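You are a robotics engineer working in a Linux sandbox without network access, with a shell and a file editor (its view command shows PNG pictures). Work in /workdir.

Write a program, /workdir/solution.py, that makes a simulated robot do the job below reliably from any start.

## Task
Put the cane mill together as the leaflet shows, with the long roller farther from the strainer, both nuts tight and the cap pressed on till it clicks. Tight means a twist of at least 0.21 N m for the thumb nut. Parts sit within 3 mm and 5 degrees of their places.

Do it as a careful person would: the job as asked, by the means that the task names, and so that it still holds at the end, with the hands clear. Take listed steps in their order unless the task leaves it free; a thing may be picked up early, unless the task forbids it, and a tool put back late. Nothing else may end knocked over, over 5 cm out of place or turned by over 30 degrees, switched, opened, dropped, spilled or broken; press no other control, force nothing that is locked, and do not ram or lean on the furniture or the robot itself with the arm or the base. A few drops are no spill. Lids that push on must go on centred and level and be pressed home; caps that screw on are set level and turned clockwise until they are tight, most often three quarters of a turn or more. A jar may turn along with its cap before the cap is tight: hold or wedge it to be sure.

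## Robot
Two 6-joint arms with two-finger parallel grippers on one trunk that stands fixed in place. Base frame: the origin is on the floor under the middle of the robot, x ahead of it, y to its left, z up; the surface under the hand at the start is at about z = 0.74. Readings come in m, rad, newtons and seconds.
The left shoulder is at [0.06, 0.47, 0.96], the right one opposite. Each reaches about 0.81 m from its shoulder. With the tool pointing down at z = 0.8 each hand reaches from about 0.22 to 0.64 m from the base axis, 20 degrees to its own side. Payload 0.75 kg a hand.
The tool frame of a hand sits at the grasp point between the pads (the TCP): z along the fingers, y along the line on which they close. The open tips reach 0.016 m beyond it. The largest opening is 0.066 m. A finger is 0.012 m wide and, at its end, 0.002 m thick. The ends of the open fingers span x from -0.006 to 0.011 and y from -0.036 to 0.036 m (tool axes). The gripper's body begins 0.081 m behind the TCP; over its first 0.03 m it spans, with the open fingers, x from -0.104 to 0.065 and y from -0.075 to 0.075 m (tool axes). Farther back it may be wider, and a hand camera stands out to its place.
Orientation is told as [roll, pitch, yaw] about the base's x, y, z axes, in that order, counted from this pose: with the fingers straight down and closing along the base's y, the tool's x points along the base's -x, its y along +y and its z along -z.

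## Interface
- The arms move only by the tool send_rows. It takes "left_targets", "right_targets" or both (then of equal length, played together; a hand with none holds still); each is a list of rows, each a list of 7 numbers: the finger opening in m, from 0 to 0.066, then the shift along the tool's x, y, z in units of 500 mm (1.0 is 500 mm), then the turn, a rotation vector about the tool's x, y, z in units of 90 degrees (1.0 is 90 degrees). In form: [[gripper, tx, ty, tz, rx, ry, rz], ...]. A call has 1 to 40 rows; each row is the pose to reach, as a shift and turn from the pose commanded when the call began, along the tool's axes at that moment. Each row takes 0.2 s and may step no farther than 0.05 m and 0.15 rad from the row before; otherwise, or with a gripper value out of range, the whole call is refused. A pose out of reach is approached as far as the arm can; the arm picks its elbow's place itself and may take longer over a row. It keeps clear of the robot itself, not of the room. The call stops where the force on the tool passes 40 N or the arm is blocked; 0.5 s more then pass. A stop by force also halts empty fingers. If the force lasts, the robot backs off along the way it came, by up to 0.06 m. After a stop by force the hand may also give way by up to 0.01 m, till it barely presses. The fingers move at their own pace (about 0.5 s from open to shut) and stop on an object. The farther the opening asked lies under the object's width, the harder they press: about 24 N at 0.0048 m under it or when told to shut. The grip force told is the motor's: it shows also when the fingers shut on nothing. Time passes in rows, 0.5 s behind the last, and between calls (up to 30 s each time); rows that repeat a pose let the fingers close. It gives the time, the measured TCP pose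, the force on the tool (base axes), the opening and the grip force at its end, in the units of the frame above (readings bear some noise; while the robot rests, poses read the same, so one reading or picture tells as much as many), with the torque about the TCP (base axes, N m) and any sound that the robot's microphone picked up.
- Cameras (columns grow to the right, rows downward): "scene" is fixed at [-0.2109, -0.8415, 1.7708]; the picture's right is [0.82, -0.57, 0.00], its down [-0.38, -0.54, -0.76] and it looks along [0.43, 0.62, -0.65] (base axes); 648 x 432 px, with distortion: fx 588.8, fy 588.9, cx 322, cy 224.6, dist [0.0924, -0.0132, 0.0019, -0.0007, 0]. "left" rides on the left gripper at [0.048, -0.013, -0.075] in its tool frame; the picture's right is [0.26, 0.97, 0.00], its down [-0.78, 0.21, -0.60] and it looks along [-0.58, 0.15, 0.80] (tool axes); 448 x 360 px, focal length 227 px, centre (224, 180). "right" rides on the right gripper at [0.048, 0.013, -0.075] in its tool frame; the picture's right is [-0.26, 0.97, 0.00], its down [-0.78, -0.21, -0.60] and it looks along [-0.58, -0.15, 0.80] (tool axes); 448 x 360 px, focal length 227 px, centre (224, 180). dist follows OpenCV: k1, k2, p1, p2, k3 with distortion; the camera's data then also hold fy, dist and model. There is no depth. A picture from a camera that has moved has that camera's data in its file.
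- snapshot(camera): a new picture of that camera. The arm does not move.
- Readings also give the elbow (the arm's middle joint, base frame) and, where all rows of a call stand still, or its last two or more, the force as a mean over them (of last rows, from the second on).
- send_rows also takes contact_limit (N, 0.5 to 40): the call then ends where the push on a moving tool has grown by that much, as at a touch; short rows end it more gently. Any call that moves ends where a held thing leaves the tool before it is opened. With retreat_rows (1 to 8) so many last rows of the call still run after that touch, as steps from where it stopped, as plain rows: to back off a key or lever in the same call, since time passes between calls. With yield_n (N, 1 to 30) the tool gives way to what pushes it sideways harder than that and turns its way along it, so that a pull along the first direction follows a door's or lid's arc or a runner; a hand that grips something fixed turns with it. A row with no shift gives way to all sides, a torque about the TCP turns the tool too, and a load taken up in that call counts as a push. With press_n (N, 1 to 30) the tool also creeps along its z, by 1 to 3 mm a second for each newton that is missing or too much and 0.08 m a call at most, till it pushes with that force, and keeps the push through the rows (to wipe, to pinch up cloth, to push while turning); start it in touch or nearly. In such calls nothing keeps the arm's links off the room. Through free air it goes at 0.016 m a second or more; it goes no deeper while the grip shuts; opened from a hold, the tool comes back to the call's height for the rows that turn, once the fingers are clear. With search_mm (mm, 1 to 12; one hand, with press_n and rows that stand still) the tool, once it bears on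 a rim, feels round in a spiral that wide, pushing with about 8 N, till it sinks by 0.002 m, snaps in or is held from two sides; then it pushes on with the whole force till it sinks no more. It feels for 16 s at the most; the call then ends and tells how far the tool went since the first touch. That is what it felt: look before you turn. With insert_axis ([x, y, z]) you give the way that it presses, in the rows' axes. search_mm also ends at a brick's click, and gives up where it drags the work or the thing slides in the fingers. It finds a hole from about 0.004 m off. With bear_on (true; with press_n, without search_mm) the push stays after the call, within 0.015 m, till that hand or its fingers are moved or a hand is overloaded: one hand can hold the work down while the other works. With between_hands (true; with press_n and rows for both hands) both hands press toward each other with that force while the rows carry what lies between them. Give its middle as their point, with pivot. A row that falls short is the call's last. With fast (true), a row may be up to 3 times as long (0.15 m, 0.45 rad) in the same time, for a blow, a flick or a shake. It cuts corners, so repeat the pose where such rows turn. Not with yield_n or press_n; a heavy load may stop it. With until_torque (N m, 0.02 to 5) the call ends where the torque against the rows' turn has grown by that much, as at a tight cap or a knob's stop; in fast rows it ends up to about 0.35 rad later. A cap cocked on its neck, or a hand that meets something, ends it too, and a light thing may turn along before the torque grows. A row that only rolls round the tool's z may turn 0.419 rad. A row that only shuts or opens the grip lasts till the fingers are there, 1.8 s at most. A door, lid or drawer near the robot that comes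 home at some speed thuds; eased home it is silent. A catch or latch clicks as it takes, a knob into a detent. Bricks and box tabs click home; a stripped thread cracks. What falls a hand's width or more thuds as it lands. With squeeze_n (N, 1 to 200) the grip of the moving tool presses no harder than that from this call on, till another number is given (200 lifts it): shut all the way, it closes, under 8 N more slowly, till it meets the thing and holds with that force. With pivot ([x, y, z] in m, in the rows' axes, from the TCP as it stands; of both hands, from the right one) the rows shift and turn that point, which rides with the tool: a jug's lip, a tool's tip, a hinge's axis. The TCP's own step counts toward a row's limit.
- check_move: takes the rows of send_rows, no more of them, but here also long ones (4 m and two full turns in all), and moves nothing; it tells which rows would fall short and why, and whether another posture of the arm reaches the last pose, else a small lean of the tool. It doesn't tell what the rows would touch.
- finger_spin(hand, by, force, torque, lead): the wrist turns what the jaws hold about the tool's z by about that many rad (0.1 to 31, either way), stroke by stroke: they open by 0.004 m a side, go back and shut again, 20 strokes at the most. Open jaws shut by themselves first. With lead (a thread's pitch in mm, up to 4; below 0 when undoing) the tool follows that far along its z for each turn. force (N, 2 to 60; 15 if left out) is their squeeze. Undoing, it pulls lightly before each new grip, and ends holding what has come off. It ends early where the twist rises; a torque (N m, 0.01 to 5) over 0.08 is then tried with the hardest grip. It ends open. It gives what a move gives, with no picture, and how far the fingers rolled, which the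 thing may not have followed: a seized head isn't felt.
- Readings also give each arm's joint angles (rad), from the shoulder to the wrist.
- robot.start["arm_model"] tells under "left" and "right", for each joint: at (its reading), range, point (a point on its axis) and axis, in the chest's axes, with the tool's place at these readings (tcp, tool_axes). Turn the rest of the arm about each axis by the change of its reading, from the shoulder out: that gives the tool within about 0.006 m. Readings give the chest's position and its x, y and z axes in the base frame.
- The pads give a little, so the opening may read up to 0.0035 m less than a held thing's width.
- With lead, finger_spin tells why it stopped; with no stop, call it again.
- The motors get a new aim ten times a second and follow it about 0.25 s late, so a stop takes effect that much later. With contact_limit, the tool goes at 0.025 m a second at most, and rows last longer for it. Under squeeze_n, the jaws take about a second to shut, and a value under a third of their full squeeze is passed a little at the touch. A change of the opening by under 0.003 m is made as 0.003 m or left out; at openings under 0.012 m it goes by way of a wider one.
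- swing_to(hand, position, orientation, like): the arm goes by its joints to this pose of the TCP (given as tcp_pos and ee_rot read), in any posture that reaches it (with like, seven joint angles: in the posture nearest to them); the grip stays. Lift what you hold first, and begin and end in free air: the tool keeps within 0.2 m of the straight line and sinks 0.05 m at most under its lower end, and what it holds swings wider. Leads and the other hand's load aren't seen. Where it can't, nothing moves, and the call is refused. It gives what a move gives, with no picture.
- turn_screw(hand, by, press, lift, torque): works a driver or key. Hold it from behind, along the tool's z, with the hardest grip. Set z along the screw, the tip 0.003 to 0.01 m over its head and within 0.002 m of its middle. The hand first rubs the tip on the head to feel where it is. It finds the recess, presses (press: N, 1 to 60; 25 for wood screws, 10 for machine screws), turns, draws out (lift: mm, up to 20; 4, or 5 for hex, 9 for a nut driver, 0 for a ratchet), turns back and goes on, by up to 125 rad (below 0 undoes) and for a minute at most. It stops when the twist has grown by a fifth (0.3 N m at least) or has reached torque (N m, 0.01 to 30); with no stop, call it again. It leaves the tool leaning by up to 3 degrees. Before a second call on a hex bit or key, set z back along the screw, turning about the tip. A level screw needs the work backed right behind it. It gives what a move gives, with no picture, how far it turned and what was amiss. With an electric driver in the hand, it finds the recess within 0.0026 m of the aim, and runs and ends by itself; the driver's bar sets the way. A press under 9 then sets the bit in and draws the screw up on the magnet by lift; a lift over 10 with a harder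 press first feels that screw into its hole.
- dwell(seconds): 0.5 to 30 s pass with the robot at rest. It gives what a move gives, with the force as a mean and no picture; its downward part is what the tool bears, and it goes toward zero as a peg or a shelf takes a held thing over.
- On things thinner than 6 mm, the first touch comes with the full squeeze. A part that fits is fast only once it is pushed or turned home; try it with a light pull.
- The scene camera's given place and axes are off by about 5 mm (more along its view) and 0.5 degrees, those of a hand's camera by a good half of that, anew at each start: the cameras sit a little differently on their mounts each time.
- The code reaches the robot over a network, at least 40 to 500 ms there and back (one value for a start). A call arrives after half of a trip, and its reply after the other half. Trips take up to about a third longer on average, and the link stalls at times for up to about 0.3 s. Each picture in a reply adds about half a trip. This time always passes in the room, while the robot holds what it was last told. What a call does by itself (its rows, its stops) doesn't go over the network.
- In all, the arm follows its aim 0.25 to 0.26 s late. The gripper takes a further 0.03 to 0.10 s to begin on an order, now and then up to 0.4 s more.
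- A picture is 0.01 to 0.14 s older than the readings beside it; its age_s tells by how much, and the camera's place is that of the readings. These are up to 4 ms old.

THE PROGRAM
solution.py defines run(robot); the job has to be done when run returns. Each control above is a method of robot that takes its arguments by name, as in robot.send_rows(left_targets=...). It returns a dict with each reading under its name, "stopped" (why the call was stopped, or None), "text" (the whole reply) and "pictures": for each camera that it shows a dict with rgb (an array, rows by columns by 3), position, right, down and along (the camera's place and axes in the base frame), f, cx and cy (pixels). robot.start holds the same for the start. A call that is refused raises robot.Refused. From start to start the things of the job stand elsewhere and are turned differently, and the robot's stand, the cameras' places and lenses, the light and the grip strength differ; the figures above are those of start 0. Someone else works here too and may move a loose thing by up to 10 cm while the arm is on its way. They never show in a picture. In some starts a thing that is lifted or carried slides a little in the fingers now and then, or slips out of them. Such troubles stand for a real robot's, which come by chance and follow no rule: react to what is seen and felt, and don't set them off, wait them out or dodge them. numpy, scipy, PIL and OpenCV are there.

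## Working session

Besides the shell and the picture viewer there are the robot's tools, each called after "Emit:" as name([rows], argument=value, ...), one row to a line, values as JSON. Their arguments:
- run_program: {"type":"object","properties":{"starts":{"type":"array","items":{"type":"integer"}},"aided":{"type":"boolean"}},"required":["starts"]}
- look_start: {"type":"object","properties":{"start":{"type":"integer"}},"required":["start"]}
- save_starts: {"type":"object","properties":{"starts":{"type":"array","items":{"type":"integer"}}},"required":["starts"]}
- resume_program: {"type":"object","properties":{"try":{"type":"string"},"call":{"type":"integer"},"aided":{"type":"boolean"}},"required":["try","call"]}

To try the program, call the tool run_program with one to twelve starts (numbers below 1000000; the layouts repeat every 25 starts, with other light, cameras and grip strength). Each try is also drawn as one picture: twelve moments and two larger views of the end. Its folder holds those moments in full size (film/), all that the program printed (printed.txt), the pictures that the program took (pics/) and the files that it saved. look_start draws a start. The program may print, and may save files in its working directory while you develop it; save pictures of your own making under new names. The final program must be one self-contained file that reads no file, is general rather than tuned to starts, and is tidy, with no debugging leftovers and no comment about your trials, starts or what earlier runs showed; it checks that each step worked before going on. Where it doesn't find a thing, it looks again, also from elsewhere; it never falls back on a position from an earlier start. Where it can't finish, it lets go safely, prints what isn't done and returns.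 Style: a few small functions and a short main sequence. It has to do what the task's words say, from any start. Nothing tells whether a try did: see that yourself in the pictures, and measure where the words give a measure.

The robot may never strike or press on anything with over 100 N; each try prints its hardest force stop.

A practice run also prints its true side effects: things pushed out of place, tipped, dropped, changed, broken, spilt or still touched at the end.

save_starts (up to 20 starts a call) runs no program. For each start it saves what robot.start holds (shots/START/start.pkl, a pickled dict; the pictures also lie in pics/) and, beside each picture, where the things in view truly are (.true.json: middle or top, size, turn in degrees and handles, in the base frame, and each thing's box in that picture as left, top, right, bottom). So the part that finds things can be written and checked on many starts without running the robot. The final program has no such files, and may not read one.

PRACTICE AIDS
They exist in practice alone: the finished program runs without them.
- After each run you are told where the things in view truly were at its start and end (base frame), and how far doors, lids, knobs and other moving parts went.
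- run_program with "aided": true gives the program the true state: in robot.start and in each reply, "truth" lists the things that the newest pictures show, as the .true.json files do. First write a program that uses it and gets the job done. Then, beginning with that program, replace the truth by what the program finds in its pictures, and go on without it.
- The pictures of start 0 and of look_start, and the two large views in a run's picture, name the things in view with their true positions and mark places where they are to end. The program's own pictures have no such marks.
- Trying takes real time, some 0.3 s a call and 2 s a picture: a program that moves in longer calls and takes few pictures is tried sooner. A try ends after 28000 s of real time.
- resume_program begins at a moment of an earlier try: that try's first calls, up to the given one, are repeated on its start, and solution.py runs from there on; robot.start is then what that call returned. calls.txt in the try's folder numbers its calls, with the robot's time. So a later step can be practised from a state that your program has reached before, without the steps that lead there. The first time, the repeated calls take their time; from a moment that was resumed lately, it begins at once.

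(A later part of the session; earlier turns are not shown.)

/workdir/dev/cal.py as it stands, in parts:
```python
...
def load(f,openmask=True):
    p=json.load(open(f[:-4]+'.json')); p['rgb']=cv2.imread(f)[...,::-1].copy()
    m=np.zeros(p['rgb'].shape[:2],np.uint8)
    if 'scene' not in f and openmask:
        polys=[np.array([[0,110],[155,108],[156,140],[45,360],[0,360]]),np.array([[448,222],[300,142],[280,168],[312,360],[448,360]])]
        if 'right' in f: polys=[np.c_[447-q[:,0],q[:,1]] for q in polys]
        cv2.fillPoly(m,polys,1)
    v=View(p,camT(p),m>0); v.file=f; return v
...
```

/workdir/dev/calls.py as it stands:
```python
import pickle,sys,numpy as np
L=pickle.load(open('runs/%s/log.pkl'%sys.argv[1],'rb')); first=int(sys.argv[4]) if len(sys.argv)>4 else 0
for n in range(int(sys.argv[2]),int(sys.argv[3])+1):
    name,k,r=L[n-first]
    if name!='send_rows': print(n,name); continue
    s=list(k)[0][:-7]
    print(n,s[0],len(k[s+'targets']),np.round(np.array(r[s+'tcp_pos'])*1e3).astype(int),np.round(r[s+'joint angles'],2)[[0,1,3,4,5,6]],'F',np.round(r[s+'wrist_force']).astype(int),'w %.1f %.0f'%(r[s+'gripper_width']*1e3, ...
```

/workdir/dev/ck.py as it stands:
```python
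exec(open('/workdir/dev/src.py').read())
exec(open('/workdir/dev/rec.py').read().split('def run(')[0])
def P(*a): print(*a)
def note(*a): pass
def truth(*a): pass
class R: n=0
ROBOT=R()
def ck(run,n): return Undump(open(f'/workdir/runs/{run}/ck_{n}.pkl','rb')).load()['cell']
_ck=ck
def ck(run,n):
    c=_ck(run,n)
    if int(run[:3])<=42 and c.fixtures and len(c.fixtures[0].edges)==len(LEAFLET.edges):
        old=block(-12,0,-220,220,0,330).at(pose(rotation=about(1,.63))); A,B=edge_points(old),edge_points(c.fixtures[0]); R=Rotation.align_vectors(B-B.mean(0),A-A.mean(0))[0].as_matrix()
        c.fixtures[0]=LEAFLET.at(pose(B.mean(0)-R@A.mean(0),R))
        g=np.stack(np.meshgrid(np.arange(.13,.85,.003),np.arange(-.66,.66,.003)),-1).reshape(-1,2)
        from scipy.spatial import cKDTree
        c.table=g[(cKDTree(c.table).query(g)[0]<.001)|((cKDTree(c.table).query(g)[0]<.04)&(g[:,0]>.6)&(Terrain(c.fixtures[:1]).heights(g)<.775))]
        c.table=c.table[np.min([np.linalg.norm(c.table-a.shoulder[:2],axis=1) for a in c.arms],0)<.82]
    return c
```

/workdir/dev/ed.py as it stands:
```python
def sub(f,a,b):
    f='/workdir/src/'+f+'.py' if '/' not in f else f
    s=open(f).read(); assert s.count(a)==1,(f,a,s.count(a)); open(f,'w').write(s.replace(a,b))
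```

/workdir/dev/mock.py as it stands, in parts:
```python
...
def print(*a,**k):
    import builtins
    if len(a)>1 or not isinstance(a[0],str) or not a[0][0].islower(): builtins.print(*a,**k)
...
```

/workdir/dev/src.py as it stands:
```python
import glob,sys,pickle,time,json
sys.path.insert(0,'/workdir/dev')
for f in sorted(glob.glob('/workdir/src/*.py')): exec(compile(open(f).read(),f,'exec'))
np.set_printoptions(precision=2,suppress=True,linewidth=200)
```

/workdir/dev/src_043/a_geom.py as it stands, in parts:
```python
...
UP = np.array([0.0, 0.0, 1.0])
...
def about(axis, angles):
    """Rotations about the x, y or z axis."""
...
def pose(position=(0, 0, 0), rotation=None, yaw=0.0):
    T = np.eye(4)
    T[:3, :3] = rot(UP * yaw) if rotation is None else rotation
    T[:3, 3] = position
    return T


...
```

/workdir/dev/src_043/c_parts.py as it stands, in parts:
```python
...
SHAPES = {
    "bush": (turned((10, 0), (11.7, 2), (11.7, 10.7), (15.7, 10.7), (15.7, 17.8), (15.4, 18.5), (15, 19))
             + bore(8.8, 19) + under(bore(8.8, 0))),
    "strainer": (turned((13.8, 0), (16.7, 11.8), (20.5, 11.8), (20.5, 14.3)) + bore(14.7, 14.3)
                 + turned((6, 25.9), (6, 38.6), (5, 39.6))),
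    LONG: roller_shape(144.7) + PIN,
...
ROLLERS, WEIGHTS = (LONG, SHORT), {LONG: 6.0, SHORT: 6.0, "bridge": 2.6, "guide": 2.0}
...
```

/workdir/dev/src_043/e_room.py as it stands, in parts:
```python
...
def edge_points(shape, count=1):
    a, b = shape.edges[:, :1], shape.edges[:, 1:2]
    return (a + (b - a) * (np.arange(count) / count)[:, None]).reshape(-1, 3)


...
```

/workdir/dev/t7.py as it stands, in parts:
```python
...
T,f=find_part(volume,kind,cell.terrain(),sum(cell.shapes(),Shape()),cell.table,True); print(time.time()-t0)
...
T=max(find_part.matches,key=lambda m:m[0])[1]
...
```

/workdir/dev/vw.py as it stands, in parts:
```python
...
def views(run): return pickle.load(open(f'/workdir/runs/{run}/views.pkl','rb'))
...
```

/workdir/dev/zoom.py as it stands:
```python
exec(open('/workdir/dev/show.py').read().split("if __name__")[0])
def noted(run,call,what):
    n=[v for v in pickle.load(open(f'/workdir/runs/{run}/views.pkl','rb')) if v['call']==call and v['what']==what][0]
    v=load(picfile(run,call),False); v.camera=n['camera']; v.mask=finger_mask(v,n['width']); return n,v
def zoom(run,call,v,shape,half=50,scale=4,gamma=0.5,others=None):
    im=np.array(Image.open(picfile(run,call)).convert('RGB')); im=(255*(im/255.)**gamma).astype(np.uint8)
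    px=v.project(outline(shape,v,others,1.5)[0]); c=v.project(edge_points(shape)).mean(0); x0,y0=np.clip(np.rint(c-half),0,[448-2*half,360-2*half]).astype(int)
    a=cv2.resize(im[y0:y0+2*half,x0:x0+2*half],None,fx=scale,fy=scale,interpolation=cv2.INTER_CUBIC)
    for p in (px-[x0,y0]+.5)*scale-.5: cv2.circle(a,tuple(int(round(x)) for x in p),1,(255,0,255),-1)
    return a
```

```bash
cd /workdir && cat dev/seg.sh; sh dev/seg.sh 043_start105 225 330 220; python dev/calls.py 043_start105 262 290
```

```text
#!/bin/bash
# seg.sh RUN_startS from to [width] [exclude]
awk -v a=$2 -v b=$3 '$1>=a && $1<=b' /workdir/runs/$1/dbg.txt | grep -v "#ck\|travel\|lift\|relay\|${5:-NOTHING}" | sed 's/the commanded pose is now the measured one.*//; s/  */ /g; s/\[ /[/g' | cut -c1-${4:-120}
226 mill [2.1 0.8 0.8] f 0.65 ERR [-0.7 -1.5 16.2 11.5 -2.8 43.7]
227 centre [[-0.4, 0.1, 14.8]] [16. -4.3 51. ]
227 TRUTH [0.42, -0.129, 0.811] 3.0 1 [0.801, 0.821]
228 sink 9.0 [[-0.7, 0.7, 7.0]] [11.9 -5.3 44.8]
231 stand over right 0.63 tilt 28
234 placed [-0.7 0.4 7.8 13.8 -2.3 6.7] f 0.67 0.63
234 TRUTH [0.42, -0.128, 0.803] 2.0 1 [0.793, 0.813]
239 lean 13 [2.66, -0.85, 19.43] 
240 leant [-0.2 0.3 -0.6] [0.2 1.8 -6.9]
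243 placed [-1. 0.5 1. -1.7 -8.7 -18. ] f 0.64 0.62
243 TRUTH [0.419, -0.127, 0.797] 1.0 0 [0.787, 0.806]
243 ===== strainer right seat score 1.56 w 12.0 from [284.8 -382.8 740.9] tilts [20, 20] t 741.9
246 see [2.4 1.2 0.6 0.1 -3.6 1.1] f 0.69
248 see [-0.1 0.2 -0.5 -0.3 -2. 1.5] f 0.60
249 grasp err [1.5 0.6 0.1 -0.4 4. -13. ]
249 TRUTH [0.287, -0.382, 0.76] -39.0 0 [0.74, 0.78]
252 hand [-0. 1.2 0.5 4.2 -9.5 -1.6] f 0.69 w 11.5
252 goal merit 1.50
255 mill [2.7 0.7 0.1] f 0.57 ERR [-6. -5.7 32.8 10.8 32.1 -8.5]
257 mill [2.8 0.7 0.5] f 0.56 ERR [-0.3 -2.6 20.8 -1.6 6.2 27.2]
259 centre [[-0.3, -0.5, 16.1], [-0.2, 0.3, 14.5]] [6.6 4.5 21.1]
259 TRUTH [0.375, -0.173, 0.805] 7.0 2 [0.784, 0.826]
260 sink 9.0 [[-0.8, 0.2, 6.8]] [4.7 6.6 11.7]
262 sink 3.5 [[0.4, 1.2, 1.8]] [6.2 -2.9 14.4]
265 placed [0.7 0.3 1.9 12.7 17.5 8.9] f 0.61 0.56
265 TRUTH [0.375, -0.172, 0.792] 7.0 0 [0.772, 0.812]
265 ===== short roller left RELAY score 0.55 w 47.5 from [460.4 223.7 762.7] tilts [10, 80] t 565.7
270 see [-0.3 2.2 0.1 -475.7 156.7 -10.6] f 0.35
272 see [-0.1 -0.1 1.6 12.5 5.7 -11. ] f 0.39
273 grasp err [-1.6 0. 0.5 0.6 0. -2.4]
273 TRUTH [0.493, 0.216, 0.764] -108.0 90 [0.736, 0.791]
276 wide 0.48 -> 0.52
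276 hand [0.5 -0.6 -1.1 9.4 12.4 -1.5] f 0.48 w 47.4
276 goal merit 0.64
280 wide 0.52 -> 0.54
280 hand [0.7 -0.1 0.2 1. -15.4 2.2] f 0.52 w 47.4
282 put down [475. 195. 740.] [6.8 -4.7 16.3 -22. -15.3 -1.3]
283 STOPPED the arm fell short ["left hand out of reach, approached as far as the arm can: row 1 (row 1: the arm can't take that pose from this posture; short by 0.0 m and 0.052 rad)"]
284 ===== short roller left seat score 1.41 w 47.5 from [481.8 190.3 740. ] tilts [41, 41] t 870.2
288 see [12.9 -4.9 0.9 0.8 -0.2 262.5] f 0.03
288 SETBACK the short roller is not where it was
303 recheck mill [0.2 -0.7 0.5 0. -1.8 -1. ] f 0.65 1275
303 found short roller False f 0.21 [460.2 67.7 738.1] 0
303 found short roller False f 0.21 [460.2 67.7 738.1] 0
303 found short roller True f 0.53 [406.6 34.6 763.6] 90
319 closer f 0.53 [406.8 35.2 762.4] 90
319 SETBACK no short roller is within reach
262 r 5 [ 374 -167  819] [ 0.94  0.55  1.68 -0.46  1.04  2.08] F [-2 -2  5] w 11.5 27 
263 r 3 [ 375 -168  818] [ 0.94  0.55  1.68 -0.47  1.04  2.08] F [-1 -2  0] w 22.6 0 
264 r 6 [ 375 -167  860] [ 0.94  0.47  1.65 -0.44  1.13  2.02] F [ 0  0 -4] w 22.6 0 
265 snapshot
266 r 40 [ 300 -448 1083] [ 0.13 -0.52  2.   -0.05  1.46  0.13] F [4 3 2] w 22.6 0 
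267 r 3 [ 300 -448 1083] [ 0.12 -0.52  2.   -0.04  1.46  0.13] F [4 1 2] w 65.9 0 
268 l 30 [518 208 841] [0.51 0.88 0.92 0.03 1.51 0.21] F [-3  2  1] w 65.9 0 
269 l 5 [514 210 818] [0.51 0.9  0.97 0.03 1.46 0.2 ] F [ 1 -1  2] w 65.9 0 
270 snapshot
271 l 6 [518 208 784] [0.51 0.97 0.95 0.02 1.41 0.2 ] F [-8  4  1] w 59.9 0 
272 snapshot
273 l 7 [516 208 775] [0.51 0.99 0.94 0.03 1.41 0.18] F [-7  4  2] w 59.9 0 
274 l 4 [516 208 775] [0.51 0.99 0.94 0.03 1.41 0.18] F [-10   5   2] w 47.4 27 
275 l 6 [527 202 819] [0.51 1.   0.77 0.02 1.57 0.18] F [-11   5  -6] w 47.4 27 
276 snapshot
277 l 40 [596 153 919] [ 0.28  1.02  0.64  0.92  1.44 -1.6 ] F [-5  1 -5] w 47.4 28 
278 l 15 [549 199 992] [ 0.16  1.02  0.71  1.39  1.84 -1.79] F [-9  1 -5] w 47.4 27 
279 l 12 [489 206 833] [ 0.16  1.06  1.22  1.29  1.68 -2.36] F [-8  2  2] w 47.4 27 
280 snapshot
281 l 6 [489 205 833] [ 0.16  1.06  1.22  1.31  1.68 -2.37] F [ 0  2 18] w 47.4 27 
282 l 14 [490 203 822] [ 0.17  1.09  1.19  1.29  1.67 -2.37] F [-11   3  30] w 47.4 27 
283 l 3 [490 203 822] [ 0.17  1.09  1.19  1.29  1.67 -2.37] F [-4  0  1] w 57.3 0 
284 l 6 [478 209 815] [ 0.16  1.08  1.26  1.28  1.67 -2.41] F [ 6 -1 -5] w 57.3 0 
285 l 40 [426 197 959] [ 0.47  0.6   1.12  0.41  1.76 -0.34] F [ 3 -2 -1] w 57.3 0 
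286 l 37 [ 477  192 1060] [ 0.84  0.54  0.93 -0.68  1.74  1.62] F [ 4 -5  1] w 57.3 0 
287 l 13 [473 196 895] [ 0.84  0.64  1.32 -0.7   1.39  1.93] F [ 1 -1  2] w 65.9 0 
288 snapshot
289 l 25 [441 173 975] [0.65 0.45 1.22 0.02 1.48 0.96] F [ 6 -5  0] w 65.9 0 
290 l 5 [440 171 958] [0.66 0.47 1.25 0.02 1.43 0.96] F [1 0 2] w 65.9 0 
```

```bash
cd /workdir && sh dev/seg.sh 043_start113 238 300 220; python dev/calls.py 043_start113 243 260
```

```text
238 sink 3.5 [[1.5, -1.4, 2.3]] [-0.9 -2.4 13.1]
241 placed [-0.8 0.4 -0.5 -5.5 -3.5 83.2] f 0.77 0.70
241 TRUTH [0.47, -0.077, 0.854] -80.0 0 [0.79, 0.918]
241 ===== long roller left seat score 1.06 w 15.6 from [320.1 283.3 739.8] tilts [28, 28] t 595.9
245 see [-0.9 -0.2 -0.9 -2.5 -0.9 -283.1] f 0.64
247 see [-0.3 -0.1 0.9 -0.5 1.1 -10.2] f 0.58
248 grasp err [-0.5 -0.7 -0.3 -0.2 3.5 2.5]
248 TRUTH [0.318, 0.289, 0.818] 62.0 0 [0.74, 0.895]
251 wide 0.22 -> 0.23
251 hand [1.6 0.1 -0.1 -4.9 -5.3 5.7] f 0.22 w 14.3
251 goal merit 0.95
255 wide 0.21 -> 0.23
255 hand [1.2 -0.1 1.1 3. 9.9 1.5] f 0.21 w 14.3
255 mill [1.8 -2.8 -2.2] f 0.68 ERR [-3.9 5.1 86.9 9. 14.7 -7.2]
257 SETBACK the long roller is not in the fingers
274 recheck mill [0.9 -0.2 0.1 -0.8 -9.1 -3. ] f 0.53 2351
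274 found long roller False f 0.20 [462.8 -32.3 799.6] 2
274 found long roller False f 0.20 [462.8 -32.3 799.6] 2
274 found long roller True f 0.20 [462.8 -32.3 799.6] 2
274 found long roller True f 0.20 [462.8 -32.3 799.6] 2
287 recheck mill [0.7 0.8 0. 1.1 -5.2 -0.1] f 0.48 2200
287 found long roller False f 0.17 [470. -28.5 792.2] 1
287 found long roller False f 0.17 [470. -28.5 792.2] 1
287 found long roller True f 0.17 [470. -28.5 792.2] 1
287 found long roller True f 0.17 [470. -28.5 792.2] 1
243 l 18 [318 293 983] [ 0.46  0.16  1.7   0.22  1.72 -2.65] F [ 6 -4  1] w 57.2 0 
244 l 7 [317 295 929] [ 0.46  0.22  1.81  0.21  1.56 -2.7 ] F [ 2 -1  2] w 65.9 0 
245 snapshot
246 l 7 [321 291 854] [ 0.46  0.38  1.87  0.23  1.35 -2.75] F [ 2 -1  1] w 28.1 0 
247 snapshot
248 l 7 [319 291 843] [ 0.46  0.4   1.88  0.23  1.32 -2.76] F [1 0 1] w 28.1 0 
249 l 4 [319 291 843] [ 0.46  0.39  1.89  0.23  1.32 -2.76] F [ 4 -1 12] w 15.4 33 
250 l 6 [317 292 885] [ 0.46  0.31  1.86  0.22  1.44 -2.73] F [ 0  0 -8] w 14.3 33 
251 snapshot
252 l 40 [ 441   12 1068] [ 0.81  0.65  0.64  0.21  1.45 -0.53] F [ -9  10 -11] w 14.3 33 
253 l 4 [ 441   12 1068] [ 0.81  0.65  0.64  0.21  1.45 -0.53] F [ -6   7 -10] w 14.3 33 
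254 l 8 [469 -20 975] [ 0.81  0.85  0.58  0.22  1.32 -0.57] F [-7  6 -7] w 14.3 33 
255 snapshot
256 l 7 [472 -26 967] [ 0.81  0.86  0.59  0.24  1.28 -0.61] F [-2  2 -5] w 14.3 33 
257 l 22 [470 -31 944] [ 0.81  0.82  0.77  0.28  1.11 -0.65] F [ 4 -5 19] w 10.5 33 
258 l 3 [472 -26 924] [ 0.81  0.84  0.78  0.26  1.11 -0.65] F [1 0 2] w 20.8 0 
259 l 40 [361 -42 978] [ 1.2   0.82  0.64 -0.48  1.53  1.15] F [ 4 -8  0] w 20.5 0 
260 l 1 [361 -42 978] [ 1.2   0.82  0.64 -0.48  1.53  1.15] F [ 4 -8  0] w 20.5 0 
```

```bash
cd /workdir && python dev/show.py 043_start105 270,272,276,280 && cp v/a.png v/b.png; python dev/show.py 043_start113 247,251,255 ; cat dev/show.py | head -30
```

```text
043_start105 270 table short roller f 0.35
043_start105 272 table short roller f 0.39
043_start105 276 hand short roller f 0.48
043_start105 280 hand short roller f 0.52
043_start113 247 table long roller f 0.58
043_start113 251 hand long roller f 0.22
043_start113 255 hand long roller f 0.21
043_start113 255 mill base f 0.68
# python dev/show.py RUN_startS CALL[,CALL..] [what] : overlays of the noted fits
import sys,pickle,glob
exec(open('/workdir/dev/src.py').read())
exec(open('/workdir/dev/cal.py').read().split("from scipy.optimize import least_squares")[1])
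import json
@functools.cache
def picmap(run):
    import os
    L=pickle.load(open(f'/workdir/runs/{run}/log.pkl','rb')); calls=[n for n,l in enumerate(L) if l[0]=='snapshot']
    files=sorted(glob.glob(f'/workdir/runs/{run}/pics/*.png'),key=lambda f:int(os.path.basename(f).split('_')[0]))
    first=int(open(f'/workdir/runs/{run}/first.txt').read()) if os.path.exists(f'/workdir/runs/{run}/first.txt') else 0
    return dict(zip([c+first for c in calls],files[-len(calls):]))
def picfile(run,call): return picmap(run)[call]
def show(items,out='/workdir/v/a.png',crop=None,scale=2,cols=3):
    ims=[]
    for run,call,what in items:
        V=[v for v in pickle.load(open(f'/workdir/runs/{run}/views.pkl','rb')) if v['call']==call and (not what or v['what'] in what.split('+'))]
        v=load(picfile(run,call),False)
        a=None
        for n in V:
            v.camera=n['camera']
            S=sum((SHAPES[k].at(T) for k,T in n['placed']),BASE).at(n['T']) if n['kind']=='base' else SHAPES[n['kind']].at(n['T'])
            b=draw(v,[S],scale,crop); a=b if a is None or crop else np.where((b==(255,0,255)).all(-1,keepdims=True),b,a)
            print(run,call,n['what'],n['kind'],'f %.2f'%n['f'])
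        ims.append(a)
    sheet(ims,min(cols,len(ims)),out)
if __name__=='__main__':
    crop=int(sys.argv[4]) if len(sys.argv)>4 else None
    show([(sys.argv[1],int(c),sys.argv[3] if len(sys.argv)>3 else '') for c in sys.argv[2].split(',')],crop=crop,scale=3 if crop else 1.5)
```

View /workdir/v/b.png

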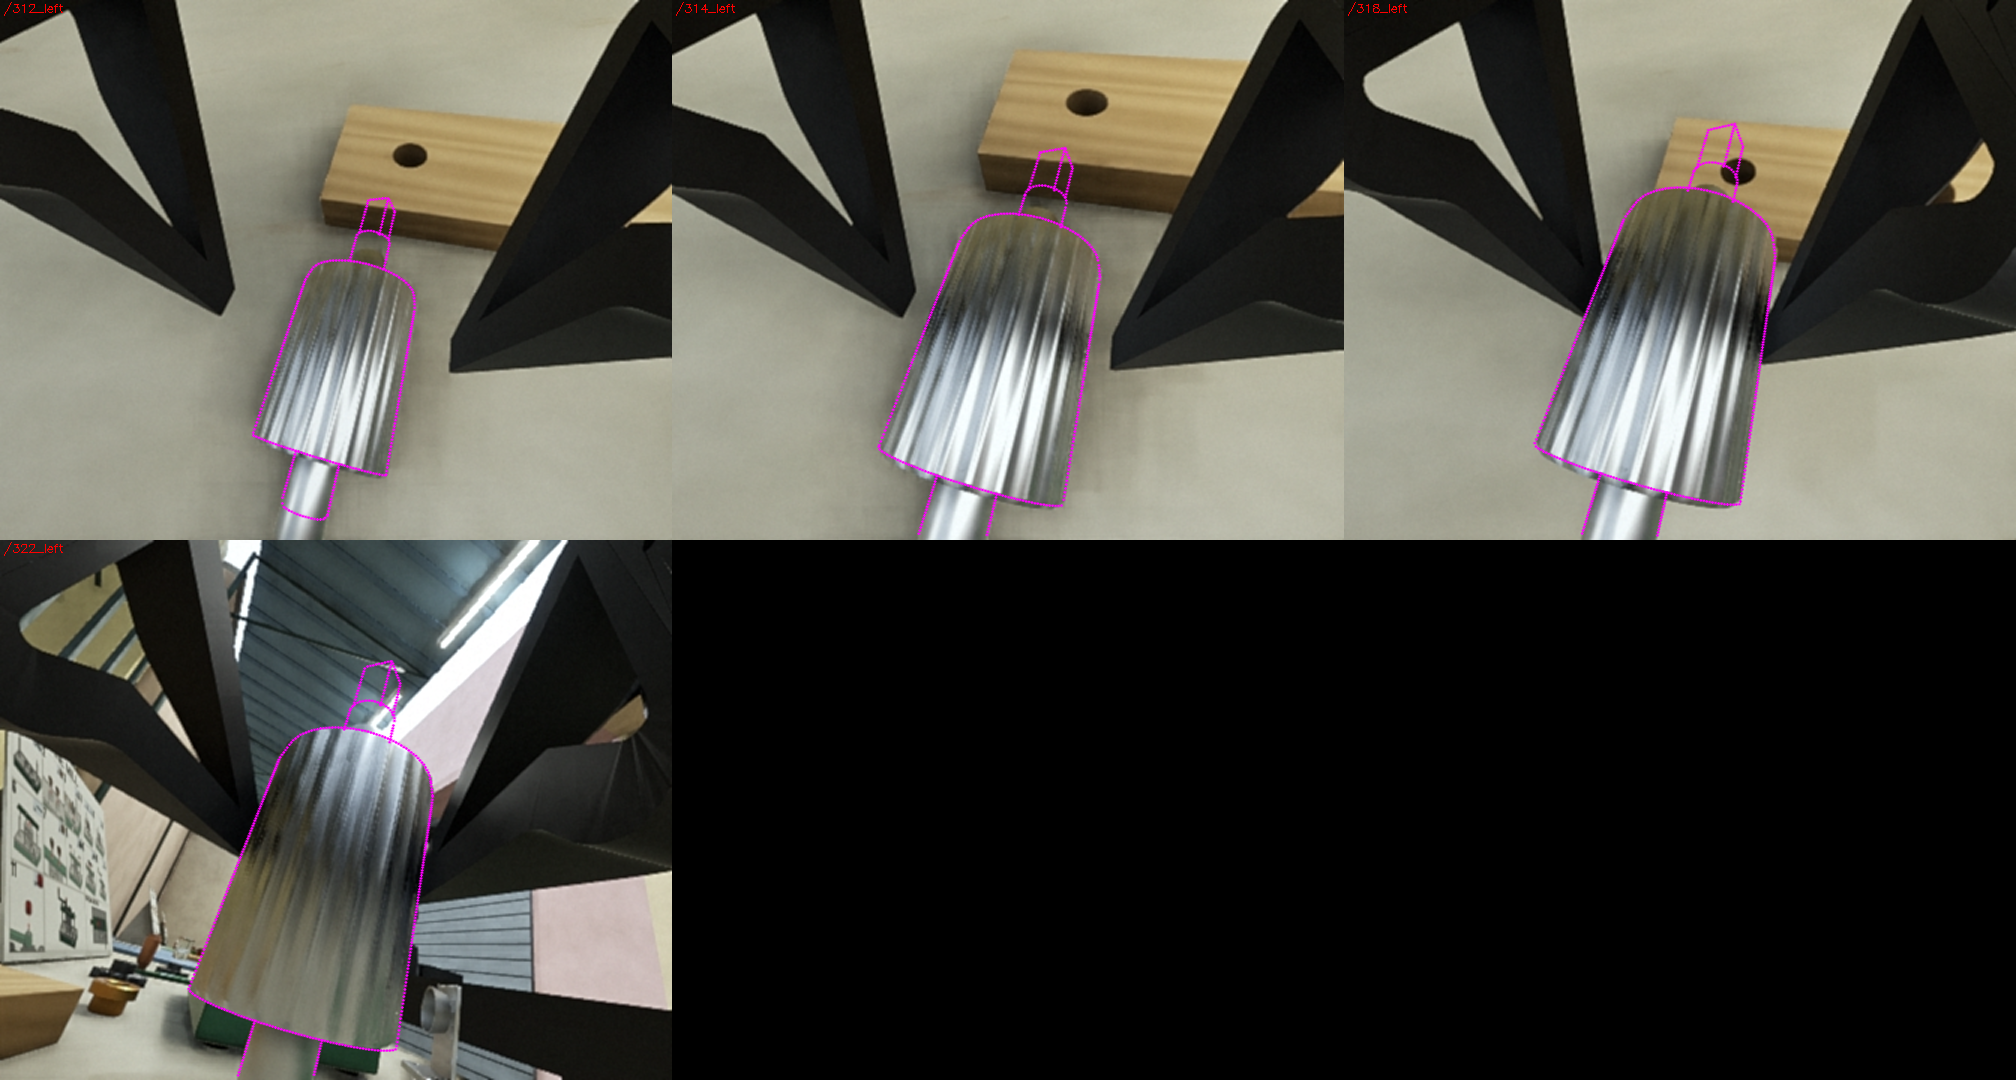

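View /workdir/v/a.png

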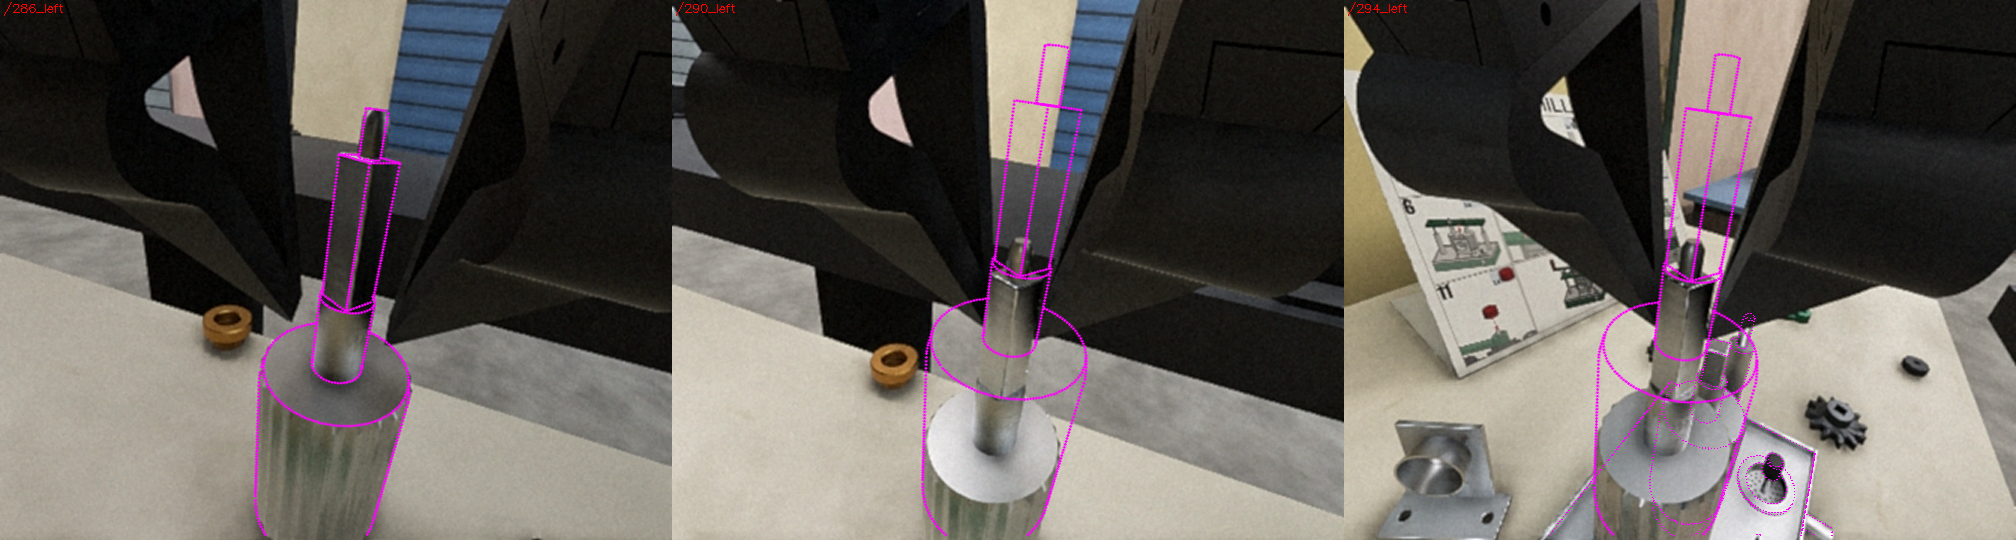

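```bash
cd /workdir && cat > dev/t16.py <<'E'
import pickle,glob,collections,numpy as np
F=collections.defaultdict(list)
for d in sorted(glob.glob('/workdir/runs/04[1-3]_*')):
    try: V=pickle.load(open(d+'/views.pkl','rb'))
    except Exception as e: continue
    last=None
    for v in V:
        if v['what']=='hand':
            F[v['kind']].append(v['f'])
            if v['f']<0.36: print(d[-12:],v['call'],v['kind'],'%.2f'%v['f'],'w %.1f'%(v['width']*1e3))
for k,f in F.items(): print(k,len(f),np.round(np.percentile(f,[1,5,25,50]),2))
E
python dev/t16.py; grep -h " hand \[" runs/04[1-3]_*/dbg.txt /dev/null | awk '{gsub(/\[/,"");gsub(/\]/,""); m=0; for(i=3;i<=5;i++){a=$i<0?-$i:$i; if(a>m)m=a}; if(m>4)print}' | cut -c1-90 | head -40
```

```text
042_start118 377 long roller 0.34 w 15.6
042_start121 269 long roller 0.35 w 15.6
042_start121 313 long roller 0.28 w 15.6
043_start113 251 long roller 0.22 w 14.3
043_start113 255 long roller 0.21 w 14.3
bush 562 [0.58 0.62 0.69 0.73]
strainer 150 [0.55 0.57 0.61 0.66]
short roller 177 [0.39 0.51 0.66 0.7 ]
long roller 195 [0.28 0.5  0.65 0.69]
guide 163 [0.55 0.57 0.6  0.64]
bridge 169 [0.54 0.61 0.79 0.81]
nut 248 [0.53 0.6  0.68 0.73]
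gear 284 [0.49 0.5  0.56 0.6 ]
crank 161 [0.55 0.58 0.64 0.71]
cap 102 [0.56 0.62 0.74 0.77]
300  hand  1.  -0.3 -6.7  5.5 86.8  2.7 f 0.62 w 51.5
309  hand   0.1   0.3  -6.6 -15.4  83.9   2.5 f 0.59 w 51.5
629  hand   2.4  -0.4  -4.3   5.2 158.   -8.7 f 0.70 w 27.7
911  hand   -2.8   -0.4   -7.1   28.4 -156.3   -0.4 f 0.81 w 16.6
961  hand   -2.5    0.4  -13.5   11.1 -324.1  -10.6 f 0.64 w 16.7
296  hand -0.7  0.6 -4.8 -5.5 87.3  2.7 f 0.58 w 51.5
307  hand  -0.1   0.3   7.1  12.7 -13.6   6.8 f 0.65 w 51.6
405  hand  1.8  0.   4.9  7.9 11.5 -4.6 f 0.84 w 47.5
103  hand  -2.   -1.6   4.2  37.8 -54.8  -9.2 f 0.69 w 51.6
660  hand    4.2    0.3    5.    -6.5 -441.1   -6.5 f 0.83 w 27.8
456  hand  0.2 -0.4 -6.2 17.  79.  -5.4 f 0.64 w 51.3
473  hand -0.3  0.1 -4.2  4.4 57.  -0.  f 0.55 w 51.6
383  hand   4.7   0.2   2.1 -18.6  24.9 -19.1 f 0.72 w 15.6
933  hand   2.5  -1.4  -4.9  10.4 -94.2  47.3 f 0.67 w 21.1
279  hand   0.5   0.3   4.2   0.8 -30.4   5.6 f 0.63 w 51.5
845  hand   4.1   0.   -3.1  -5.5 225.4  10.7 f 0.63 w 27.7
1054  hand  2.  -0.2 -4.4  6.2 72.7 -3.1 f 0.58 w 16.5
737  hand  2.7  0.3  5.9  1.3  1.9 33.7 f 0.67 w 26.0
289  hand  2.4 -0.4 -5.8 -6.7 92.7 -1.5 f 0.67 w 51.5
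299  hand  -45.2   -2.4   33.1   11.7 -608.3  -26.9 f 0.66 w 15.5
303  hand  -33.8    0.2    4.7   -0.  -378.8   29.1 f 0.57 w 15.5
431  hand  -6.3  -0.1   4.    4.8 235.9  -1.3 f 0.52 w 47.9
395  hand  2.  -0.   5.6  7.4  0.9 -1.8 f 0.85 w 47.6
377  hand  -36.8   -0.5   32.6    6.7 -502.8   -6.3 f 0.34 w 15.6
381  hand  -25.     0.3    7.1   -7.5 -292.7   -1.8 f 0.43 w 15.6
269  hand  -40.    -0.3   26.1    1.8 -514.8  -17.8 f 0.35 w 15.6
313  hand  -37.6   -0.5   24.1   18.7 -504.9   -4.8 f 0.28 w 15.6
317  hand  -38.6   -0.4    5.6   -3.7 -414.8    2.5 f 0.48 w 15.6
400  hand   2.5   0.6   7.2 -14.8 -45.   -4.  f 0.61 w 51.3
886  hand  4.3  0.4  0.7  1.4 16.4 -1.9 f 0.64 w 23.7
265  hand   0.6  -0.7  -8.1 -22.4  99.8 -19.9 f 0.65 w 51.5
759  hand  -1.4   0.1  -4.5 -18.7 -95.8   4.2 f 0.56 w 16.6
764  hand   -0.6   -0.4   -5.7   11.9 -119.3    9.3 f 0.63 w 16.6
297  hand   -4.8    1.5   31.8   29.8 -417.8   28.4 f 0.69 w 51.5
463  hand   4.8   0.5  -8.9  17.  151.4  10.3 f 0.61 w 51.6
254  hand  3.2 -0.1  4.3  4.7 12.8 -0.1 f 0.72 w 47.1
1148  hand -4.1 -0.1 -3.2 10.  79.  -6.2 f 0.81 w 16.8
825  hand   -4.8    0.3  -14.9    3.4 -368.4   -8.2 f 0.84 w 16.7
412  hand   4.3  -1.3   4.8  15.5 -25.2 -15.  f 0.68 w 47.1
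490  hand  -37.9   -1.8   26.   -10.1 -483.3  -19.4 f 0.63 w 15.6
```

```bash
cd /workdir && grep -H "SETBACK\|STOPPED" runs/04[23]_*/dbg.txt | sed 's/runs.//; s/.dbg.txt//' | cut -c1-90 | grep -v "^043.*not in the fingers" | awk '{k=$0; sub(/^[^ ]* /,"",k); c[k]++; e[k]=e[k]" "$1} END{for(k in c) print c[k], k, substr(e[k],1,130)}' | sort -rn | head -50; cat src/d_fit.py | sed -n 60,129p
```

```text
38 SETBACK injected drop  043_start101:169 043_start101:706 043_start101:808 043_start102:571 043_start102:929 043_start102:1001 043_start102:1283 043_star
13 SETBACK no guide is within reach  042_start120:263 042_start120:277 042_start120:293 042_start120:309 042_start120:325 042_start120:341 043_start109:606 043_start1
11 SETBACK no bridge is within reach  042_start111:477 042_start111:493 042_start111:509 042_start111:525 042_start111:541 042_start119:393 042_start119:407 042_start1
8 SETBACK the guide is nowhere to be seen  042_start118:570 042_start118:696 042_start118:847 042_start118:926 042_start118:1052 043_start109:484 043_start109:577 043_start
7 SETBACK no crank is within reach  043_start116:1257 043_start116:1275 043_start116:1292 043_start116:1309 043_start116:1326 043_start118:1489 043_start118:1505
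6 STOPPED the arm fell short ["left hand out of reach, approached as far as  043_start105:283 043_start116:346 043_start116:374 043_start116:437 043_start116:767 043_start116:785
6 STOPPED the arm fell short ["left hand out of reach, approached as far a  043_start116:1148 043_start116:1176 043_start116:1239 043_start116:1256 043_start116:1274 043_start116:1317
6 SETBACK the crank is nowhere to be seen  042_start100:817 042_start100:912 042_start100:1007 042_start100:1102 042_start100:1164 043_start102:1153
5 STOPPED stopped in row 4 (right hand): the torque grew by the amount aske  042_start112:692 042_start121:843 042_start122:651 042_start123:598 042_start123:637
5 SETBACK the long roller is nowhere to be seen  043_start113:333 043_start113:395 043_start113:454 043_start113:514 043_start113:576
5 SETBACK the long roller cannot be set in as it is held  042_start111:299 042_start118:377 042_start121:269 042_start121:313 043_start118:490
5 SETBACK the arm fell short  042_start111:366 042_start111:367 043_start116:767 043_start118:1344 043_start118:1444
5 SETBACK no short roller is within reach  043_start105:319 043_start105:335 043_start105:351 043_start105:367 043_start105:383
4 STOPPED stopped in row 6 (right hand): the held thing left the tool; the   042_start100:754 042_start119:131 043_start102:236 043_start102:261
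4 SETBACK stopped in row 6 (right hand): the held thing left the tool; the   042_start100:754 042_start119:131 043_start102:236 043_start102:261
4 SETBACK no nut is within reach  042_start124:706 042_start124:717 042_start124:728 042_start124:740
3 STOPPED stopped in row 4 (left hand): the torque grew by the amount asked  042_start100:476 042_start100:504 042_start112:555
3 STOPPED stopped in row 13 (right hand): the torque grew by the amount ask  042_start121:776 042_start121:800 043_start119:944
3 SETBACK the nut is nowhere to be seen  042_start103:821 042_start103:974 042_start103:1148
3 SETBACK the bush is not where it was  042_start112:113 043_start106:424 043_start113:81
3 SETBACK the bridge is not where it was  042_start110:291 042_start111:445 043_start109:644
2 STOPPED the arm fell short ['right hand out of reach, approached as far a  042_start111:366 042_start111:367
2 STOPPED the arm fell short ['right hand out of reach, approached as far   043_start118:1344 043_start118:1444
2 STOPPED stopped in row 6 (left hand): the held thing left the tool; the c  042_start122:197 043_start109:672
2 STOPPED stopped in row 13 (left hand): the torque grew by the amount aske  042_start121:708 042_start122:501
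2 STOPPED stopped in row 10 (left hand): the torque grew by the amount aske  042_start110:527 043_start119:737
2 SETBACK the strainer is not where it was  042_start121:187 043_start101:188
2 SETBACK the short roller is not where it was  043_start105:288 043_start118:314
2 SETBACK the nut is not where it was  042_start103:1308 043_start104:631
2 SETBACK the nut is not in its seat  042_start103:662 042_start124:696
2 SETBACK the fingers missed the nut  042_start103:645 042_start124:679
2 SETBACK the cap is upside down  043_start102:1324 043_start119:1251
2 SETBACK stopped in row 6 (left hand): the held thing left the tool; the c  042_start122:197 043_start109:672
2 SETBACK a pose is out of reach  042_start111:303 043_start118:1449
1 STOPPED stopped in row 9 (left hand): the torque grew by the amount asked  042_start112:531
1 STOPPED stopped in row 8 (right hand): the torque grew by the amount aske  042_start112:671
1 STOPPED stopped in row 7 (right hand): the torque grew by the amount aske  042_start123:565
1 STOPPED stopped in row 6 (right hand): the torque grew by the amount aske  042_start110:616
1 STOPPED stopped in row 5 (right hand): the held thing left the tool; the  043_start118:1142
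1 STOPPED stopped in row 5 (right hand): the held thing left the tool; the   042_start119:105
1 STOPPED stopped in row 5 (left hand): the torque grew by the amount asked  042_start110:545
1 STOPPED stopped in row 5 (left hand): the held thing left the tool; the c  042_start121:270
1 STOPPED stopped in row 4 (left hand): the held thing left the tool; the c  042_start122:547
1 STOPPED stopped in row 35 (left hand): the torque grew by the amount aske  043_start102:697
1 STOPPED stopped in row 34 (right hand): the torque grew by the amount ask  043_start109:956
1 STOPPED stopped in row 3 (right hand): the torque grew by the amount aske  042_start110:654
1 STOPPED stopped in row 3 (left hand): the torque grew by the amount asked  042_start123:483
1 STOPPED stopped in row 26 (right hand): the torque grew by the amount ask  043_start106:683
1 STOPPED stopped in row 24 (left hand): the torque grew by the amount aske  043_start118:914
1 STOPPED stopped in row 23 (right hand): the torque grew by the amount ask  043_start119:974
    points, edge = points[keep], edge[keep]
    keep = ~hidden(shape.solids if others is None else np.r_[shape.solids, others.solids], view.eye, points)
    points, edge = points[keep], edge[keep]
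    step = unit(view.project(points + 1e-4 * unit(b[edge] - a[edge])) - view.project(points))
    return points, step[:, ::-1] * [1, -1], edge


def edge_peaks(view, pixels, normals, reach):
    """The places and strengths of the edges along each normal."""
    steps = np.arange(-reach - 1, reach + 1.1, 0.5)
    rows = pixels[:, None] + normals[:, None] * steps[:, None]
    strength = view.contrast(rows, normals)
    left, mid, right = strength[:, :-2], strength[:, 1:-1], strength[:, 2:]
    peak = (mid > left) & (mid >= right) & (mid > 0.012) & view.shows(rows[:, 1:-1], 1)
    places = steps[1:-1] + 0.25 * (left - right) / np.minimum(left - 2 * mid + right, -1e-9)
    return np.where(peak, places, 0), np.where(peak, mid / (mid + 0.04), 0)


def best_shift(view, pixels, normals, reach):
    """The shift in the picture that lays an outline best on its edges."""
    pick = slice(None, None, max(1, len(pixels) // 160))
    steps = np.arange(-reach, reach + 0.1, 1.5)
    shifts = np.stack(np.meshgrid(steps, steps), -1).reshape(-1, 2)
    strength = view.contrast(pixels[pick, None] + shifts, normals[pick])
    score = np.mean(strength / (strength + 0.05), 0)
    return shifts[np.argmax(score * (1 - 0.1 * np.sum(shifts ** 2, 1) / reach ** 2))]


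def pixel_jacobian(view, points, origin):
    """How the points' pixels move with a shift and a turn about the origin."""
    local = (points - view.eye) @ view.camera[:3, :3]
    axes = view.camera[:3, :3].T
    shift = (axes[:2] - (local[:, :2] / local[:, 2:])[..., None] * axes[2]) * (view.focal / local[:, 2:])[..., None]
    return np.concatenate([shift, np.cross((points - origin)[:, None], shift)], -1)


def fit(shape, guess, views, doubt, others=None, search=0, reaches=(5, 3, 2)):
    """The pose near the guess at which a shape's edges lie on those in the views.

    doubt holds the guess's standard errors (shift, turn), or their covariance. Also gives the
    share of the outline that was found and the number of outline points in sight.
    """
    doubt = np.asarray(doubt, float)
    prior = np.linalg.inv(doubt if doubt.ndim == 2 else np.diag(doubt ** 2))
    T, found, count = guess, 0.0, 0
    for reach in reaches:
        rows = []
        for view in views:
            points, normals, _ = outline(shape.at(T), view, others)
            if len(points) >= 8:
                pixels = view.project(points)
                shift = best_shift(view, pixels, normals, search) if search else np.zeros(2)
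                places, weights = edge_peaks(view, pixels + shift, normals, reach)
                J = np.einsum("ni,nij->nj", normals, pixel_jacobian(view, points, T[:3, 3]))
                rows.append((J, places + (normals @ shift)[:, None], weights, normals @ shift))
        if not rows:
            return T, 0.0, 0
        J, places, weights, expected = (np.concatenate(column) for column in zip(*rows))
        index, offset = np.arange(len(J)), difference(guess, T)
        for width in np.geomspace(0.7 * reach, max(0.2 * reach, 0.7), 6):
            likely = weights * np.exp(-0.5 * ((places - expected[:, None]) / width) ** 2)
            best = likely.argmax(1)
            weighted = J.T * likely[index, best] * 0.5
            step = np.linalg.solve(weighted @ J + prior, weighted @ places[index, best] + prior @ offset)
            expected = J @ step
        T, search = moved(T, step[:3], step[3:]), 0
        found, count = np.mean(np.max(weights * (np.abs(places - expected[:, None]) < 1.0), 1)), len(J)
    return T, found, count
```

```bash
cd /workdir && cat dev/ed.py && cat dev/rp.py | head -40 && cat dev/t7.py | head -30 && python - <<'E'
import sys; sys.path.insert(0,'dev')
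from ed import sub
sub('i_cell','''    flipped = pose(UP * edge_points(SHAPES[kind])[:, 2].max(), about(0, np.pi))
    return poses + [twisted @ flipped for twisted in poses if tumbled and kind in ("bush", "nut", "cap", "gear")]
''','''    reversible = abs(T[2, 2]) < 0.9 if kind in ROLLERS else tumbled and kind in ("bush", "nut", "cap", "gear")
    return poses + [twisted @ end_for_end(kind) for twisted in poses if reversible]
''') if False else None
E
```

```text
def sub(f,a,b):
    f='/workdir/src/'+f+'.py' if '/' not in f else f
    s=open(f).read(); assert s.count(a)==1,(f,a,s.count(a)); open(f,'w').write(s.replace(a,b))
exec(open('/workdir/dev/zoom.py').read()); exec(open('/workdir/dev/ck.py').read().split('\n',1)[1]); exec(open('/workdir/dev/world.py').read())
from PIL import Image
@functools.cache
def log(run): return pickle.load(open(f'/workdir/runs/{run}/log.pkl','rb'))
def first_of(run): return int(open(f'/workdir/runs/{run}/first.txt').read())
def cks(run): return sorted(int(f.split('_')[-1][:-4]) for f in glob.glob(f'/workdir/runs/{run}/ck_*.pkl'))
def cell_at(run,call): return ck(run,max([n for n in cks(run) if n<=call] or cks(run)[:1]))
def views_of(run,cell,a,b):
    out=[]; f0=first_of(run)
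    for n,(name,kw,r) in enumerate(log(run),f0):
        if 'left_tcp_pos' in r: last=r
        if name=='snapshot' and a<=n<=b:
            arm=cell.arms[kw['camera']=='right']; arm.read(last); p=dict(r['pictures'][kw['camera']]); p['rgb']=np.array(Image.open(picfile(run,n)).convert('RGB'))
            v=arm.view(p,arm.sharpened(arm.q,camera_pose(p)@inverse(arm.given_mount))); v.call=n; out.append(v)
    return out
def truths(run,a,b):
    T={}
    for n,(name,kw,r) in enumerate(log(run),first_of(run)):
        if a<=n<=b:
            for t in r.get('truth') or []: T[t['name'],tuple(np.round(np.array(t['centre'])/.006))]=t
    return list(T.values())
def judge(part,tr):
    c=apply(part.pose,np.array(MIDDLE[part.kind])*MM); T=[t for t in tr if NAMES.get(t['name'])==part.kind]
    if not T: return part.kind[:5]+':?'
    t=min(T,key=lambda t:np.linalg.norm(c-t['centre'])); a=np.degrees(tilt_of(part.pose))
    return '%s:%.0f'%(part.kind[:5],1e3*np.linalg.norm(c-t['centre']))+('(t%.0f/%d)'%(a,t['tilt']) if a>4 or t['tilt']>4 else '')
exec(open('/workdir/dev/rp.py').read())
def P(*a): pass
run,a,b,kind=sys.argv[1],int(sys.argv[2]),int(sys.argv[3]),sys.argv[4]
cell=cell_at(run,a); views=views_of(run,cell,a,b); tr=[t for t in truths(run,a,b) if NAMES.get(t['name'])==kind]
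print(len(views),[(t['centre'],t['tilt'],t['yaw']) for t in tr]); print([(p.kind,mm(p.pose[:3,3]),bool(p.seat)) for p in cell.parts if p.kind==kind])
x,y=float(sys.argv[5]),float(sys.argv[6])
cell.parts=[p for p in cell.parts if not(p.kind==kind and np.linalg.norm(p.pose[:2,3]-[x,y])<.04)]
t0=time.time(); volume=unexplained(cell,views)
T,f=find_part(volume,kind,cell.terrain(),sum(cell.shapes(),Shape()),cell.table,True); print(time.time()-t0)
for s,T,f in sorted(find_part.matches,key=lambda m:-m[0])[:8]: print('%.2f f %.2f'%(s,f),mm(apply(T,np.array(MIDDLE[kind])*MM)),round(np.degrees(tilt_of(T))),round(np.degrees(np.arctan2(T[1,2],T[0,2]))))
T=max(find_part.matches,key=lambda m:m[0])[1]
if len(sys.argv)>7: T=pose([x,y,.755])
vs=best_views(views,pose([x,y,.755]),5)
Image.fromarray(np.hstack([zoom(run,v.call,v,SHAPES[kind].at(T),30,5,.7) for v in vs])).save('/workdir/v/a.png')
```

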